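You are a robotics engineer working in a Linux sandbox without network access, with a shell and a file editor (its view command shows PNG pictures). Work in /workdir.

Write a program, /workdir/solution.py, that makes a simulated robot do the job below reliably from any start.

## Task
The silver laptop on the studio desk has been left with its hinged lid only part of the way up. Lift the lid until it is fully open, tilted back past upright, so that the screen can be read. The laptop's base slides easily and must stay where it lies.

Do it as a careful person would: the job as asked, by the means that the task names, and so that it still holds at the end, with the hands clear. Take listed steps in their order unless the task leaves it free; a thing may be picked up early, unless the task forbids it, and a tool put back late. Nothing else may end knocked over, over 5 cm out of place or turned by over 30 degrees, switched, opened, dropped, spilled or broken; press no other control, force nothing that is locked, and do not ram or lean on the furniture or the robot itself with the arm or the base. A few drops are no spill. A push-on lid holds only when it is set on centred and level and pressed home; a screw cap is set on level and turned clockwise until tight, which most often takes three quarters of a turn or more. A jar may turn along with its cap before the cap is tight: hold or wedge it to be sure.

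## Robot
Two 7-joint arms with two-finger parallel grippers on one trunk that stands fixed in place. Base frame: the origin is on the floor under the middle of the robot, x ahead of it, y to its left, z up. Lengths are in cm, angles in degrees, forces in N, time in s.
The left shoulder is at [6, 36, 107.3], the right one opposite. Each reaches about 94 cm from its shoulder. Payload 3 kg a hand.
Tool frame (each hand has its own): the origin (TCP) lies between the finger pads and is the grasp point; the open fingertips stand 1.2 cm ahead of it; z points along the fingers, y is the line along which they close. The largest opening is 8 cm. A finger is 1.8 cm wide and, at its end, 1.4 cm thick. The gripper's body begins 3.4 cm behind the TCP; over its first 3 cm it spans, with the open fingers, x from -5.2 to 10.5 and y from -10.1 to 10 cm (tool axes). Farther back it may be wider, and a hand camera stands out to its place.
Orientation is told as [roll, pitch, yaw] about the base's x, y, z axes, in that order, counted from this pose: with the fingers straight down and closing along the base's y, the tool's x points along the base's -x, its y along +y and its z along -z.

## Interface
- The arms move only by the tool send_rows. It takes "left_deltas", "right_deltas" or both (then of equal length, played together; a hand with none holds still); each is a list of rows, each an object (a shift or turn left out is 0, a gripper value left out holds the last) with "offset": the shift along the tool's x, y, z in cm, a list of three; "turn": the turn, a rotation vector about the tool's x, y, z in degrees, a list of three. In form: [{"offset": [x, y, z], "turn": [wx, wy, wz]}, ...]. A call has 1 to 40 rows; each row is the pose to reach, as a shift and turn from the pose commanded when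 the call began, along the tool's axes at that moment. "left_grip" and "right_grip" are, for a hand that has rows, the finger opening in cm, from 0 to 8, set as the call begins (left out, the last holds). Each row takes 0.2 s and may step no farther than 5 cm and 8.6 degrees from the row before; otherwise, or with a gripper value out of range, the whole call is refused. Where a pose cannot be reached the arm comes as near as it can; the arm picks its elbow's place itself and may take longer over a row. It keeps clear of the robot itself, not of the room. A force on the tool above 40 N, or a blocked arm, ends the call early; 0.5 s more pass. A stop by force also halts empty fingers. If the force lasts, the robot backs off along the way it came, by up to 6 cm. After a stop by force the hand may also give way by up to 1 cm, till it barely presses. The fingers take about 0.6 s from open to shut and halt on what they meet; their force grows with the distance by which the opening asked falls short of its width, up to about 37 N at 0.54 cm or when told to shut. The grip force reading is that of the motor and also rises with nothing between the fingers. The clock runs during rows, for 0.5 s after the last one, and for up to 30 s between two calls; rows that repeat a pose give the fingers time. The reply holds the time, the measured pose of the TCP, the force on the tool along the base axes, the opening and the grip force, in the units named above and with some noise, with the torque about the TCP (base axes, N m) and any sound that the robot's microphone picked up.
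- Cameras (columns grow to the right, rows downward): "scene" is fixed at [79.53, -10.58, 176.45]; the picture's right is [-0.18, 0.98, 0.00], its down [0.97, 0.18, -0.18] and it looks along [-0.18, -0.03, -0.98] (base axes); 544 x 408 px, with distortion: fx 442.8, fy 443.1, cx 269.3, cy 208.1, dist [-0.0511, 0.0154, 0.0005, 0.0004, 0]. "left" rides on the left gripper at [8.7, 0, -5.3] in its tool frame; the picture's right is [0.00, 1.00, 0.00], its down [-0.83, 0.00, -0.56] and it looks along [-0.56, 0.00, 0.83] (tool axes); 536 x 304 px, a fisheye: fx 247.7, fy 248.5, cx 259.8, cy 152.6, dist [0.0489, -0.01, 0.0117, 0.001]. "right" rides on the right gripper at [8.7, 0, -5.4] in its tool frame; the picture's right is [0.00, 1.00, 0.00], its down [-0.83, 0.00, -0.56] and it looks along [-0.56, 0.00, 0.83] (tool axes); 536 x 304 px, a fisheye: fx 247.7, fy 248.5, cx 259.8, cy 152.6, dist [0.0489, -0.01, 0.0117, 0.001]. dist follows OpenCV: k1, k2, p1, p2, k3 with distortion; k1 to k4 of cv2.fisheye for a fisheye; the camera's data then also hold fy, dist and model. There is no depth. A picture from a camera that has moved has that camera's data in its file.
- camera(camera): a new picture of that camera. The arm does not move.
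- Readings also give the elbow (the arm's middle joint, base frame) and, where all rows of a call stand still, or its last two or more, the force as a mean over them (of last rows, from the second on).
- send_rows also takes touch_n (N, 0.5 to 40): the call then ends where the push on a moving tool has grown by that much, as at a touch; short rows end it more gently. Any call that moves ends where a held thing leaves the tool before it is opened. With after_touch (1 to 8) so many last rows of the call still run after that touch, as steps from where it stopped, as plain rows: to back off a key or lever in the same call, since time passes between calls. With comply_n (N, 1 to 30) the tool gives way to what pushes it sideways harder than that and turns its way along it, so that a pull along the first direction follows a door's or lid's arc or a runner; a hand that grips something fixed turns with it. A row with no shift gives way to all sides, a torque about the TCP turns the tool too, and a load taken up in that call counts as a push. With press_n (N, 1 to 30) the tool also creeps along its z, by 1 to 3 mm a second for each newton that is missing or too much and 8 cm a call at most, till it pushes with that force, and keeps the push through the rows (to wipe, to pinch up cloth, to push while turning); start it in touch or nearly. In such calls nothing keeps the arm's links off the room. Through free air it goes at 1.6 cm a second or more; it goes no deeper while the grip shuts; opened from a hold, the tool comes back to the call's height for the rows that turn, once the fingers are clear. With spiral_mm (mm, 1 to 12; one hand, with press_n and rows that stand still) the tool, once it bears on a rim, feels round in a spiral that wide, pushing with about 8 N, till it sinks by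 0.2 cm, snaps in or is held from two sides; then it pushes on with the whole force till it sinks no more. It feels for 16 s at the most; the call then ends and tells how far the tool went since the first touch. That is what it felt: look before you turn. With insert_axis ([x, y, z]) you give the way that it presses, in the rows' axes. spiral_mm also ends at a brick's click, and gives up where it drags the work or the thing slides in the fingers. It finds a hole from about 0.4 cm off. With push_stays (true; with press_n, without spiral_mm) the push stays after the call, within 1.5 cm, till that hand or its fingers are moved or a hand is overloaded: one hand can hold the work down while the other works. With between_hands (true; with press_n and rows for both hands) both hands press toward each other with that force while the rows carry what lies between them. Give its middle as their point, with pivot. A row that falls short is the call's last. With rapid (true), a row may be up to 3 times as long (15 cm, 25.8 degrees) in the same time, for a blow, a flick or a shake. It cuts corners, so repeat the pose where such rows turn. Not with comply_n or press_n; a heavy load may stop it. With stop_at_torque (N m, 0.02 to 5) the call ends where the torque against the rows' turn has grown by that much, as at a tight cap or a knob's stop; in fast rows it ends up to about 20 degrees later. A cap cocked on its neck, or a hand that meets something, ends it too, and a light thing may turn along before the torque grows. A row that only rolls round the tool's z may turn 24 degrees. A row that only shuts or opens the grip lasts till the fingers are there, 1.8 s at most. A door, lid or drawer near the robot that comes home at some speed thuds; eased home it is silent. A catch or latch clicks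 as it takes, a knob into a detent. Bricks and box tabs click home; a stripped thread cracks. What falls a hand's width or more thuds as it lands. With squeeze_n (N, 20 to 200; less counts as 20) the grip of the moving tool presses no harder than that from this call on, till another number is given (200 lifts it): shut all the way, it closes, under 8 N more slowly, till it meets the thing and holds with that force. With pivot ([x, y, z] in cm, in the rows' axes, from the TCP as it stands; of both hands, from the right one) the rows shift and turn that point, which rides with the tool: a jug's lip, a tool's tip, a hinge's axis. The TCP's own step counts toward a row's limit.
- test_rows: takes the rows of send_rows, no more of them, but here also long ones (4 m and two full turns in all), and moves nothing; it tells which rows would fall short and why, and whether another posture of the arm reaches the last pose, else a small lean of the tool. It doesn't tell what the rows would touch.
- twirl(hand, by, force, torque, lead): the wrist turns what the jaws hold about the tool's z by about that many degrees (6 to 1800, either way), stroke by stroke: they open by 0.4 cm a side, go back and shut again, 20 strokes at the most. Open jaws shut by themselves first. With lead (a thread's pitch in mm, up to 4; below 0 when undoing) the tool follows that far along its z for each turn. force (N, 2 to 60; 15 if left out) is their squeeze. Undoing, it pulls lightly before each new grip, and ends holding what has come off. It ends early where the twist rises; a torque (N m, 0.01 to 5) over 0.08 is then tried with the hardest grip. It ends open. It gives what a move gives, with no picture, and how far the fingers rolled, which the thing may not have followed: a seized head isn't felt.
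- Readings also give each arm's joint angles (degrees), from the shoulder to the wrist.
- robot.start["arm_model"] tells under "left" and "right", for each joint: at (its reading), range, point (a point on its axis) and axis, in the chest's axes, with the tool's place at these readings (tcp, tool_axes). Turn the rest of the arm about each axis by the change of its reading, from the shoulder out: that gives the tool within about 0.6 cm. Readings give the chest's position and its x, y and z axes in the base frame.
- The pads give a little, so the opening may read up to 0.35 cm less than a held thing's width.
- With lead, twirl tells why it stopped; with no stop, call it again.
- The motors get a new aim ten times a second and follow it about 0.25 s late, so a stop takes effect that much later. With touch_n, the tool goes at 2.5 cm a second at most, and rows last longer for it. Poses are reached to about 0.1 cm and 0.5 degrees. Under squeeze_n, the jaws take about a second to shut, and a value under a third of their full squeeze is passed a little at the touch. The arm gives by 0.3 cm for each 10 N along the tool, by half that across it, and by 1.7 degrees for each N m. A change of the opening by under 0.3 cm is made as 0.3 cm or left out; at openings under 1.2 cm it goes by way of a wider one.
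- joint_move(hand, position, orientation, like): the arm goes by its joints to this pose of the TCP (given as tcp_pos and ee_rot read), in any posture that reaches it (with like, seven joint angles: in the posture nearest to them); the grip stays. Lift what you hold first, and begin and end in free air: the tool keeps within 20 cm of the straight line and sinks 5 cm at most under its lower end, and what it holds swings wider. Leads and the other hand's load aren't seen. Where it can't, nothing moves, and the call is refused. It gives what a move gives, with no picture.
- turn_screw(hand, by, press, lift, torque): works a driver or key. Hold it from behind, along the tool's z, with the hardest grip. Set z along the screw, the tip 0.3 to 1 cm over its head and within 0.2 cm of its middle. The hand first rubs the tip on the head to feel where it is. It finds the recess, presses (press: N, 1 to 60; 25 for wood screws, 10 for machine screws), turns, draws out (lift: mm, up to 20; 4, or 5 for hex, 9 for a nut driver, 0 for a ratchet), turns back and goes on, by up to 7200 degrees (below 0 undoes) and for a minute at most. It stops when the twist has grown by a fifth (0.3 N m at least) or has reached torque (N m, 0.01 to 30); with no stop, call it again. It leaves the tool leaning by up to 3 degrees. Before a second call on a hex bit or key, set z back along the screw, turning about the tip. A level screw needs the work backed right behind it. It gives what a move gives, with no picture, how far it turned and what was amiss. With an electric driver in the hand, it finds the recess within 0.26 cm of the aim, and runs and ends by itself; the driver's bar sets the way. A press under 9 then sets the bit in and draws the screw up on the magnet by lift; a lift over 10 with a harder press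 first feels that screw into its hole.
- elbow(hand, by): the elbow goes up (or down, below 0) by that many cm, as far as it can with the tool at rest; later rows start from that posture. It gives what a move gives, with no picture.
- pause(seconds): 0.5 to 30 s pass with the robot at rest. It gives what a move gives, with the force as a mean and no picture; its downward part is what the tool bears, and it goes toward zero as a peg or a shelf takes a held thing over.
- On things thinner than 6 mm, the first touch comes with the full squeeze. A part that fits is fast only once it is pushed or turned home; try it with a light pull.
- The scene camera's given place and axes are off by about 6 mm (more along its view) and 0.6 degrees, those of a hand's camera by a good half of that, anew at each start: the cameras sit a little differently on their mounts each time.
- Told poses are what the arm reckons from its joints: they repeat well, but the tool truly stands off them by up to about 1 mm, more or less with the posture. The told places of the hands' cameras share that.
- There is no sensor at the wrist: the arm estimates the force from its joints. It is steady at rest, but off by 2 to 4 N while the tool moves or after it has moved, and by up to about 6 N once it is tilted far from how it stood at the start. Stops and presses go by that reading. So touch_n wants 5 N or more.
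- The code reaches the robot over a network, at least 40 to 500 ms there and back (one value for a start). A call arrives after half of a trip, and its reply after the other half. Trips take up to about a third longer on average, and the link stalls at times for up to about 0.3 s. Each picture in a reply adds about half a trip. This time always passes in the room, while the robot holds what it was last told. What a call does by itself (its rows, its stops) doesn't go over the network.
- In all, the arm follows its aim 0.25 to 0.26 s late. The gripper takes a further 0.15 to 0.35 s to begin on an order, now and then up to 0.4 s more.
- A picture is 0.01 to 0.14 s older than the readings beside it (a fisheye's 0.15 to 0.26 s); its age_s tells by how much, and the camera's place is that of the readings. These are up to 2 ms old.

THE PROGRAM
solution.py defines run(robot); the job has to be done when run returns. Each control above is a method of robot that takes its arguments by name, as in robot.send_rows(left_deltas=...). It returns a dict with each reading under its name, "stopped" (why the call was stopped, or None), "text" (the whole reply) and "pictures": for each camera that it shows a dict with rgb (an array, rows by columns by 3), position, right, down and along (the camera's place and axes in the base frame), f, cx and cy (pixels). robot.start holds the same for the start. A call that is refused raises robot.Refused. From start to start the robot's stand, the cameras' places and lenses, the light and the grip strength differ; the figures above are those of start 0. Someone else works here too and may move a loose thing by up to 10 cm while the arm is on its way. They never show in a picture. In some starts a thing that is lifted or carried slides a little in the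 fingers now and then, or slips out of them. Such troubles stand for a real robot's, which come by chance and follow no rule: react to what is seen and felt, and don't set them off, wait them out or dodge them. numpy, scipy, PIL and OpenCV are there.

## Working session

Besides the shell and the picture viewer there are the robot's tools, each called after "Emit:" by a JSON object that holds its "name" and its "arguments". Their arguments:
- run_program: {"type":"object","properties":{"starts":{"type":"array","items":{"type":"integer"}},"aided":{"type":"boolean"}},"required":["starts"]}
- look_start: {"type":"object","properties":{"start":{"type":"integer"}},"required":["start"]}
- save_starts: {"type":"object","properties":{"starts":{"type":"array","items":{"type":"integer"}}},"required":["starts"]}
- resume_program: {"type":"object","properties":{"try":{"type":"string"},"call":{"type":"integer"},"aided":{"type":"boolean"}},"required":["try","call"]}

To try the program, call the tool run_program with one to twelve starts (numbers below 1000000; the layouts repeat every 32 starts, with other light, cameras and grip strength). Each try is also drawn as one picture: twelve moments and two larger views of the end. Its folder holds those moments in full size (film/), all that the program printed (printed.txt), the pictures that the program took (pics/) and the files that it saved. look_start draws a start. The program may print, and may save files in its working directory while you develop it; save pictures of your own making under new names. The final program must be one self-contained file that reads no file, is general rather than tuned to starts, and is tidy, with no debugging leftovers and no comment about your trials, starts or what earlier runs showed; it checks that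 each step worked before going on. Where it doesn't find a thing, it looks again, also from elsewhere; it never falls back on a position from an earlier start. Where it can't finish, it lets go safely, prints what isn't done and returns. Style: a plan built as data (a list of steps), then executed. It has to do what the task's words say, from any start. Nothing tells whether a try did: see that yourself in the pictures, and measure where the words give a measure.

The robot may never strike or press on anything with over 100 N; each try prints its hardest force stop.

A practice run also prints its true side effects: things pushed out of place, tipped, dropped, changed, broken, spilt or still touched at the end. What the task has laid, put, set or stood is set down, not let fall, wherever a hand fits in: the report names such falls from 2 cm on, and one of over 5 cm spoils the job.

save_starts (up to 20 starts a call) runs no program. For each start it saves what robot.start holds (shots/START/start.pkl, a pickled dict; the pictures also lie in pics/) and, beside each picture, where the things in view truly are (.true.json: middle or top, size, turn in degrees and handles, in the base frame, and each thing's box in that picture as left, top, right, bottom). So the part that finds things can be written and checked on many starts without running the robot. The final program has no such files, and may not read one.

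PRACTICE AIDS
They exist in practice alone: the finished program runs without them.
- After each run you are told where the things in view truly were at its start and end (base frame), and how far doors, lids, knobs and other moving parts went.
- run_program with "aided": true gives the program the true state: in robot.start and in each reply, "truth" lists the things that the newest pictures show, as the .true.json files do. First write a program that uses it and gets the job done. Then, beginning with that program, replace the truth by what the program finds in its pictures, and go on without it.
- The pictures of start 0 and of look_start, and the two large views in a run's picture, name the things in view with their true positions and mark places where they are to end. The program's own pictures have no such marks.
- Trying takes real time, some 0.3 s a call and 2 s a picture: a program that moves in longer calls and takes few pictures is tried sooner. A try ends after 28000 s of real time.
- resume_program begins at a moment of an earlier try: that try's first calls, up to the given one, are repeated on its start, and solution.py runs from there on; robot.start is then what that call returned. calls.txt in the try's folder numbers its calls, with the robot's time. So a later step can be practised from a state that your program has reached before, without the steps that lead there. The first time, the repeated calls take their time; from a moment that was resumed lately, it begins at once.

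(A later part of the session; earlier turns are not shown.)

View /workdir/runs/019_start6246/film.png

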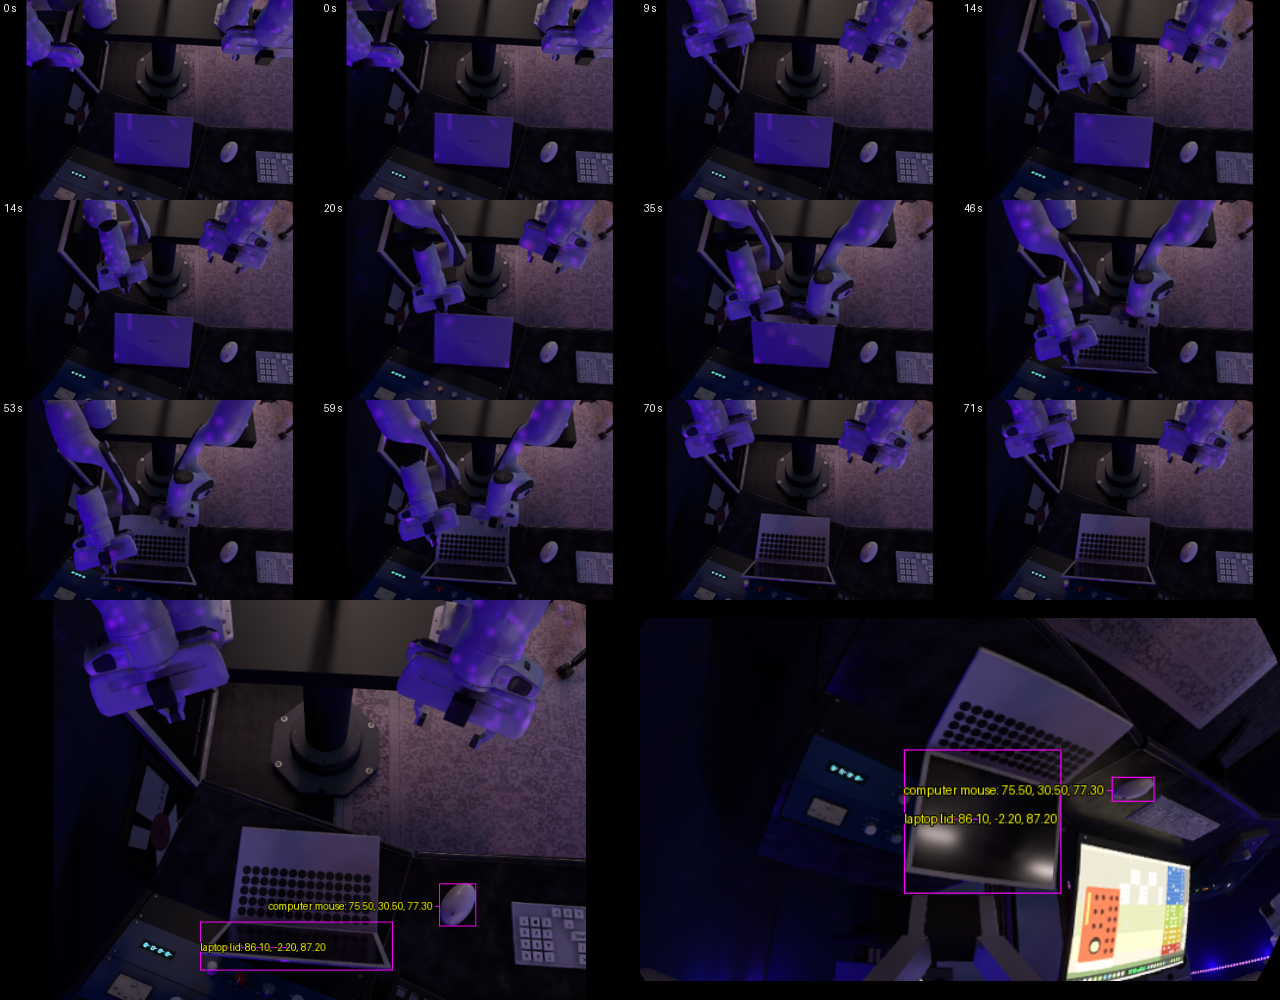

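Emit:
{"name": "run_program", "arguments": {"starts": [20018,130019,240020,350021,460022,570023,680024,790025,810026,920027,33028,44029]}}

```text
start 20018: the program ran to its end; ended at 62 s after 30 calls; force stops 0; side effects: none; picture: runs/020_start20018/film.png
truly, at the start (base frame, cm): laptop lid middle [78.9, -2.0, 83.3], turned to 34.0 degrees (shut 0.0, open 110.0)
truly, at the end (base frame, cm): laptop lid middle [91.1, -2.2, 87.2], turned to 110.0 degrees (shut 0.0, open 110.0); computer mouse middle [80.5, 30.5, 77.3], turned -125.0 degrees; laptop middle [77.0, -2.0, 76.5], turned -91.0 degrees
truly, parts that move: laptop lid turns from 0 (shut) to 110 (open) degrees: 34 at the start, 34 to 110 on the way, 110 at the end; equaliser air knob turns from 0 (shut) to 270 (open) degrees: 135 at the start, 135 to 135 on the way, 135 at the end; equaliser bite knob turns from 0 (shut) to 270 (open) degrees: 135 at the start, 135 to 135 on the way, 135 at the end; equaliser body knob turns from 0 (shut) to 270 (open) degrees: 135 at the start, 135 to 135 on the way, 135 at the end; equaliser bass knob turns from 0 (shut) to 270 (open) degrees: 135 at the start, 135 to 135 on the way, 135 at the end; compressor makeup knob turns from 0 (shut) to 270 (open) degrees: 0 at the start, 0 to 0 on the way, 0 at the end; compressor attack dial turns from 0 (shut) to 180 (open) degrees: 0 at the start, 0 to 0 on the way, 0 at the end; compressor ratio dial turns from 0 (shut) to 180 (open) degrees: 0 at the start, 0 to 0 on the way, 0 at the end
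The lid is open to its stop, at 110 degrees.
The base stayed in place (measured shift 0.2 cm, turn 0.8 degrees).

start 130019: the program ran to its end; ended at 63 s after 30 calls; force stops 0; side effects: none; picture: runs/020_start130019/film.png
truly, at the start (base frame, cm): laptop lid middle [73.9, -2.0, 83.3], turned to 34.0 degrees (shut 0.0, open 110.0); computer mouse middle [75.5, 30.5, 77.3], turned -125.0 degrees
truly, at the end (base frame, cm): laptop lid middle [86.1, -2.2, 87.2], turned to 110.0 degrees (shut 0.0, open 110.0); computer mouse middle [75.5, 30.5, 77.3], turned -125.0 degrees
truly, parts that move: laptop lid turns from 0 (shut) to 110 (open) degrees: 34 at the start, 34 to 110 on the way, 110 at the end; equaliser air knob turns from 0 (shut) to 270 (open) degrees: 135 at the start, 135 to 135 on the way, 135 at the end; equaliser bite knob turns from 0 (shut) to 270 (open) degrees: 135 at the start, 135 to 135 on the way, 135 at the end; equaliser body knob turns from 0 (shut) to 270 (open) degrees: 135 at the start, 135 to 135 on the way, 135 at the end; equaliser bass knob turns from 0 (shut) to 270 (open) degrees: 135 at the start, 135 to 135 on the way, 135 at the end; compressor makeup knob turns from 0 (shut) to 270 (open) degrees: 0 at the start, 0 to 0 on the way, 0 at the end; compressor attack dial turns from 0 (shut) to 180 (open) degrees: 0 at the start, 0 to 0 on the way, 0 at the end; compressor ratio dial turns from 0 (shut) to 180 (open) degrees: 0 at the start, 0 to 0 on the way, 0 at the end
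The lid is open to its stop, at 110 degrees.
The base stayed in place (measured shift 0.3 cm, turn 1.1 degrees).

start 240020: the program ran to its end; ended at 57 s after 30 calls; force stops 0; side effects: none; picture: runs/020_start240020/film.png
truly, at the start (base frame, cm): laptop lid middle [78.9, -2.0, 83.3], turned to 34.0 degrees (shut 0.0, open 110.0)
truly, at the end (base frame, cm): laptop lid middle [91.1, -2.2, 87.2], turned to 110.0 degrees (shut 0.0, open 110.0); computer mouse middle [80.5, 30.5, 77.3], turned -125.0 degrees; laptop middle [77.0, -2.0, 76.5], turned -91.0 degrees
truly, parts that move: laptop lid turns from 0 (shut) to 110 (open) degrees: 34 at the start, 34 to 110 on the way, 110 at the end; equaliser air knob turns from 0 (shut) to 270 (open) degrees: 135 at the start, 135 to 135 on the way, 135 at the end; equaliser bite knob turns from 0 (shut) to 270 (open) degrees: 135 at the start, 135 to 135 on the way, 135 at the end; equaliser body knob turns from 0 (shut) to 270 (open) degrees: 135 at the start, 135 to 135 on the way, 135 at the end; equaliser bass knob turns from 0 (shut) to 270 (open) degrees: 135 at the start, 135 to 135 on the way, 135 at the end; compressor makeup knob turns from 0 (shut) to 270 (open) degrees: 0 at the start, 0 to 0 on the way, 0 at the end; compressor attack dial turns from 0 (shut) to 180 (open) degrees: 0 at the start, 0 to 0 on the way, 0 at the end; compressor ratio dial turns from 0 (shut) to 180 (open) degrees: 0 at the start, 0 to 0 on the way, 0 at the end
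The lid is open to its stop, at 110 degrees.
The base stayed in place (measured shift 0.3 cm, turn 0.8 degrees).

start 350021: the program ran to its end; ended at 58 s after 30 calls; force stops 0; side effects: none; picture: runs/020_start350021/film.png
truly, at the start (base frame, cm): laptop lid middle [78.9, -2.0, 83.3], turned to 34.0 degrees (shut 0.0, open 110.0)
truly, at the end (base frame, cm): laptop lid middle [91.1, -2.3, 87.2], turned to 110.0 degrees (shut 0.0, open 110.0); computer mouse middle [80.5, 30.5, 77.3], turned -125.0 degrees; laptop middle [77.0, -2.0, 76.5], turned -91.0 degrees
truly, parts that move: laptop lid turns from 0 (shut) to 110 (open) degrees: 34 at the start, 34 to 110 on the way, 110 at the end; equaliser air knob turns from 0 (shut) to 270 (open) degrees: 135 at the start, 135 to 135 on the way, 135 at the end; equaliser bite knob turns from 0 (shut) to 270 (open) degrees: 135 at the start, 135 to 135 on the way, 135 at the end; equaliser body knob turns from 0 (shut) to 270 (open) degrees: 135 at the start, 135 to 135 on the way, 135 at the end; equaliser bass knob turns from 0 (shut) to 270 (open) degrees: 135 at the start, 135 to 135 on the way, 135 at the end; compressor makeup knob turns from 0 (shut) to 270 (open) degrees: 0 at the start, 0 to 0 on the way, 0 at the end; compressor attack dial turns from 0 (shut) to 180 (open) degrees: 0 at the start, 0 to 0 on the way, 0 at the end; compressor ratio dial turns from 0 (shut) to 180 (open) degrees: 0 at the start, 0 to 0 on the way, 0 at the end
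The lid is open to its stop, at 110 degrees.
The base stayed in place (measured shift 0.3 cm, turn 1.1 degrees).

start 460022: the program ran to its end; ended at 62 s after 30 calls; force stops 0; side effects: none; picture: runs/020_start460022/film.png
truly, at the start (base frame, cm): laptop lid middle [78.9, -2.0, 83.3], turned to 34.0 degrees (shut 0.0, open 110.0)
truly, at the end (base frame, cm): laptop lid middle [91.1, -2.2, 87.2], turned to 110.0 degrees (shut 0.0, open 110.0); computer mouse middle [80.5, 30.5, 77.3], turned -125.0 degrees; laptop middle [77.0, -2.0, 76.5], turned -91.0 degrees
truly, parts that move: laptop lid turns from 0 (shut) to 110 (open) degrees: 34 at the start, 34 to 110 on the way, 110 at the end; equaliser air knob turns from 0 (shut) to 270 (open) degrees: 135 at the start, 135 to 135 on the way, 135 at the end; equaliser bite knob turns from 0 (shut) to 270 (open) degrees: 135 at the start, 135 to 135 on the way, 135 at the end; equaliser body knob turns from 0 (shut) to 270 (open) degrees: 135 at the start, 135 to 135 on the way, 135 at the end; equaliser bass knob turns from 0 (shut) to 270 (open) degrees: 135 at the start, 135 to 135 on the way, 135 at the end; compressor makeup knob turns from 0 (shut) to 270 (open) degrees: 0 at the start, 0 to 0 on the way, 0 at the end; compressor attack dial turns from 0 (shut) to 180 (open) degrees: 0 at the start, 0 to 0 on the way, 0 at the end; compressor ratio dial turns from 0 (shut) to 180 (open) degrees: 0 at the start, 0 to 0 on the way, 0 at the end
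The lid is open to its stop, at 109 degrees.
The base stayed in place (measured shift 0.3 cm, turn 0.9 degrees).

start 570023: the program ran to its end; ended at 60 s after 30 calls; force stops 0; side effects: none; picture: runs/020_start570023/film.png
truly, at the start (base frame, cm): laptop lid middle [78.9, 3.0, 83.3], turned to 34.0 degrees (shut 0.0, open 110.0)
truly, at the end (base frame, cm): laptop lid middle [91.1, 2.7, 87.2], turned to 110.0 degrees (shut 0.0, open 110.0); computer mouse middle [80.5, 35.5, 77.3], turned -125.0 degrees; laptop middle [77.0, 3.0, 76.5], turned -91.0 degrees
truly, parts that move: laptop lid turns from 0 (shut) to 110 (open) degrees: 34 at the start, 34 to 110 on the way, 110 at the end; equaliser air knob turns from 0 (shut) to 270 (open) degrees: 135 at the start, 135 to 135 on the way, 135 at the end; equaliser bite knob turns from 0 (shut) to 270 (open) degrees: 135 at the start, 135 to 135 on the way, 135 at the end; equaliser body knob turns from 0 (shut) to 270 (open) degrees: 135 at the start, 135 to 135 on the way, 135 at the end; equaliser bass knob turns from 0 (shut) to 270 (open) degrees: 135 at the start, 135 to 135 on the way, 135 at the end; compressor makeup knob turns from 0 (shut) to 270 (open) degrees: 0 at the start, 0 to 0 on the way, 0 at the end; compressor attack dial turns from 0 (shut) to 180 (open) degrees: 0 at the start, 0 to 0 on the way, 0 at the end; compressor ratio dial turns from 0 (shut) to 180 (open) degrees: 0 at the start, 0 to 0 on the way, 0 at the end
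The lid is open to its stop, at 109 degrees.
The base stayed in place (measured shift 0.3 cm, turn 1.0 degrees).

start 680024: the program ran to its end; ended at 58 s after 30 calls; force stops 0; side effects: none; picture: runs/020_start680024/film.png
truly, at the start (base frame, cm): laptop lid middle [78.9, -2.0, 83.3], turned to 34.0 degrees (shut 0.0, open 110.0)
truly, at the end (base frame, cm): laptop lid middle [91.1, -2.3, 87.2], turned to 110.0 degrees (shut 0.0, open 110.0); computer mouse middle [80.5, 30.5, 77.3], turned -125.0 degrees; laptop middle [77.0, -2.0, 76.5], turned -91.0 degrees
truly, parts that move: laptop lid turns from 0 (shut) to 110 (open) degrees: 34 at the start, 34 to 110 on the way, 110 at the end; equaliser air knob turns from 0 (shut) to 270 (open) degrees: 135 at the start, 135 to 135 on the way, 135 at the end; equaliser bite knob turns from 0 (shut) to 270 (open) degrees: 135 at the start, 135 to 135 on the way, 135 at the end; equaliser body knob turns from 0 (shut) to 270 (open) degrees: 135 at the start, 135 to 135 on the way, 135 at the end; equaliser bass knob turns from 0 (shut) to 270 (open) degrees: 135 at the start, 135 to 135 on the way, 135 at the end; compressor makeup knob turns from 0 (shut) to 270 (open) degrees: 0 at the start, 0 to 0 on the way, 0 at the end; compressor attack dial turns from 0 (shut) to 180 (open) degrees: 0 at the start, 0 to 0 on the way, 0 at the end; compressor ratio dial turns from 0 (shut) to 180 (open) degrees: 0 at the start, 0 to 0 on the way, 0 at the end
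The lid is open to its stop, at 109 degrees.
The base stayed in place (measured shift 0.3 cm, turn 1.0 degrees).

start 790025: the program ran to its end; ended at 65 s after 30 calls; force stops 0; side effects: none; picture: runs/020_start790025/film.png
truly, at the start (base frame, cm): laptop lid middle [73.9, -2.0, 83.3], turned to 34.0 degrees (shut 0.0, open 110.0)
truly, at the end (base frame, cm): laptop lid middle [86.1, -2.2, 87.2], turned to 110.0 degrees (shut 0.0, open 110.0); computer mouse middle [75.5, 30.5, 77.3], turned -125.0 degrees; laptop middle [72.0, -2.0, 76.5], turned -91.0 degrees
truly, parts that move: laptop lid turns from 0 (shut) to 110 (open) degrees: 34 at the start, 34 to 110 on the way, 110 at the end; equaliser air knob turns from 0 (shut) to 270 (open) degrees: 135 at the start, 135 to 135 on the way, 135 at the end; equaliser bite knob turns from 0 (shut) to 270 (open) degrees: 135 at the start, 135 to 135 on the way, 135 at the end; equaliser body knob turns from 0 (shut) to 270 (open) degrees: 135 at the start, 135 to 135 on the way, 135 at the end; equaliser bass knob turns from 0 (shut) to 270 (open) degrees: 135 at the start, 135 to 135 on the way, 135 at the end; compressor makeup knob turns from 0 (shut) to 270 (open) degrees: 0 at the start, 0 to 0 on the way, 0 at the end; compressor attack dial turns from 0 (shut) to 180 (open) degrees: 0 at the start, 0 to 0 on the way, 0 at the end; compressor ratio dial turns from 0 (shut) to 180 (open) degrees: 0 at the start, 0 to 0 on the way, 0 at the end
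The lid is open to its stop, at 110 degrees.
The base stayed in place (measured shift 0.3 cm, turn 1.0 degrees).

start 810026: the program ran to its end; ended at 61 s after 30 calls; force stops 0; side effects: none; picture: runs/020_start810026/film.png
truly, at the start (base frame, cm): laptop lid middle [78.9, 3.0, 83.3], turned to 34.0 degrees (shut 0.0, open 110.0)
truly, at the end (base frame, cm): laptop lid middle [91.1, 2.8, 87.2], turned to 110.0 degrees (shut 0.0, open 110.0); computer mouse middle [80.5, 35.5, 77.3], turned -125.0 degrees; laptop middle [77.0, 3.0, 76.5], turned -91.0 degrees
truly, parts that move: laptop lid turns from 0 (shut) to 110 (open) degrees: 34 at the start, 34 to 110 on the way, 110 at the end; equaliser air knob turns from 0 (shut) to 270 (open) degrees: 135 at the start, 135 to 135 on the way, 135 at the end; equaliser bite knob turns from 0 (shut) to 270 (open) degrees: 135 at the start, 135 to 135 on the way, 135 at the end; equaliser body knob turns from 0 (shut) to 270 (open) degrees: 135 at the start, 135 to 135 on the way, 135 at the end; equaliser bass knob turns from 0 (shut) to 270 (open) degrees: 135 at the start, 135 to 135 on the way, 135 at the end; compressor makeup knob turns from 0 (shut) to 270 (open) degrees: 0 at the start, 0 to 0 on the way, 0 at the end; compressor attack dial turns from 0 (shut) to 180 (open) degrees: 0 at the start, 0 to 0 on the way, 0 at the end; compressor ratio dial turns from 0 (shut) to 180 (open) degrees: 0 at the start, 0 to 0 on the way, 0 at the end
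The lid is open to its stop, at 109 degrees.
The base stayed in place (measured shift 0.3 cm, turn 1.0 degrees).

start 920027: the program ran to its end; ended at 62 s after 30 calls; force stops 0; side effects: none; picture: runs/020_start920027/film.png
truly, at the start (base frame, cm): laptop lid middle [78.9, -2.0, 83.3], turned to 34.0 degrees (shut 0.0, open 110.0); computer mouse middle [80.5, 30.5, 77.3], turned -125.0 degrees
truly, at the end (base frame, cm): laptop lid middle [91.1, -2.3, 87.2], turned to 110.0 degrees (shut 0.0, open 110.0); computer mouse middle [80.5, 30.5, 77.3], turned -125.0 degrees; laptop middle [77.0, -2.0, 76.5], turned -91.0 degrees
truly, parts that move: laptop lid turns from 0 (shut) to 110 (open) degrees: 34 at the start, 34 to 110 on the way, 110 at the end; equaliser air knob turns from 0 (shut) to 270 (open) degrees: 135 at the start, 135 to 135 on the way, 135 at the end; equaliser bite knob turns from 0 (shut) to 270 (open) degrees: 135 at the start, 135 to 135 on the way, 135 at the end; equaliser body knob turns from 0 (shut) to 270 (open) degrees: 135 at the start, 135 to 135 on the way, 135 at the end; equaliser bass knob turns from 0 (shut) to 270 (open) degrees: 135 at the start, 135 to 135 on the way, 135 at the end; compressor makeup knob turns from 0 (shut) to 270 (open) degrees: 0 at the start, 0 to 0 on the way, 0 at the end; compressor attack dial turns from 0 (shut) to 180 (open) degrees: 0 at the start, 0 to 0 on the way, 0 at the end; compressor ratio dial turns from 0 (shut) to 180 (open) degrees: 0 at the start, 0 to 0 on the way, 0 at the end
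The lid is open to its stop, at 110 degrees.
The base stayed in place (measured shift 0.3 cm, turn 1.0 degrees).

start 33028: the program ran to its end; ended at 75 s after 30 calls; force stops 0; side effects: none; picture: runs/020_start33028/film.png
truly, at the start (base frame, cm): laptop lid middle [78.9, 3.0, 83.3], turned to 34.0 degrees (shut 0.0, open 110.0)
truly, at the end (base frame, cm): laptop lid middle [91.1, 2.8, 87.2], turned to 110.0 degrees (shut 0.0, open 110.0); computer mouse middle [80.5, 35.5, 77.3], turned -125.0 degrees; laptop middle [77.0, 3.0, 76.5], turned -91.0 degrees
truly, parts that move: laptop lid turns from 0 (shut) to 110 (open) degrees: 34 at the start, 34 to 110 on the way, 110 at the end; equaliser air knob turns from 0 (shut) to 270 (open) degrees: 135 at the start, 135 to 135 on the way, 135 at the end; equaliser bite knob turns from 0 (shut) to 270 (open) degrees: 135 at the start, 135 to 135 on the way, 135 at the end; equaliser body knob turns from 0 (shut) to 270 (open) degrees: 135 at the start, 135 to 135 on the way, 135 at the end; equaliser bass knob turns from 0 (shut) to 270 (open) degrees: 135 at the start, 135 to 135 on the way, 135 at the end; compressor makeup knob turns from 0 (shut) to 270 (open) degrees: 0 at the start, 0 to 0 on the way, 0 at the end; compressor attack dial turns from 0 (shut) to 180 (open) degrees: 0 at the start, 0 to 0 on the way, 0 at the end; compressor ratio dial turns from 0 (shut) to 180 (open) degrees: 0 at the start, 0 to 0 on the way, 0 at the end
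The lid is open to its stop, at 110 degrees.
The base stayed in place (measured shift 0.3 cm, turn 0.9 degrees).

start 44029: the program ran to its end; ended at 68 s after 30 calls; force stops 0; side effects: none; picture: runs/020_start44029/film.png
truly, at the start (base frame, cm): laptop lid middle [78.9, -2.0, 83.3], turned to 34.0 degrees (shut 0.0, open 110.0)
truly, at the end (base frame, cm): laptop lid middle [91.1, -2.3, 87.2], turned to 110.0 degrees (shut 0.0, open 110.0); computer mouse middle [80.5, 30.5, 77.3], turned -125.0 degrees; laptop middle [77.0, -2.0, 76.5], turned -91.0 degrees
truly, parts that move: laptop lid turns from 0 (shut) to 110 (open) degrees: 34 at the start, 34 to 110 on the way, 110 at the end; equaliser air knob turns from 0 (shut) to 270 (open) degrees: 135 at the start, 135 to 135 on the way, 135 at the end; equaliser bite knob turns from 0 (shut) to 270 (open) degrees: 135 at the start, 135 to 135 on the way, 135 at the end; equaliser body knob turns from 0 (shut) to 270 (open) degrees: 135 at the start, 135 to 135 on the way, 135 at the end; equaliser bass knob turns from 0 (shut) to 270 (open) degrees: 135 at the start, 135 to 135 on the way, 135 at the end; compressor makeup knob turns from 0 (shut) to 270 (open) degrees: 0 at the start, 0 to 0 on the way, 0 at the end; compressor attack dial turns from 0 (shut) to 180 (open) degrees: 0 at the start, 0 to 0 on the way, 0 at the end; compressor ratio dial turns from 0 (shut) to 180 (open) degrees: 0 at the start, 0 to 0 on the way, 0 at the end
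The lid is open to its stop, at 109 degrees.
The base stayed in place (measured shift 0.3 cm, turn 1.1 degrees).
```

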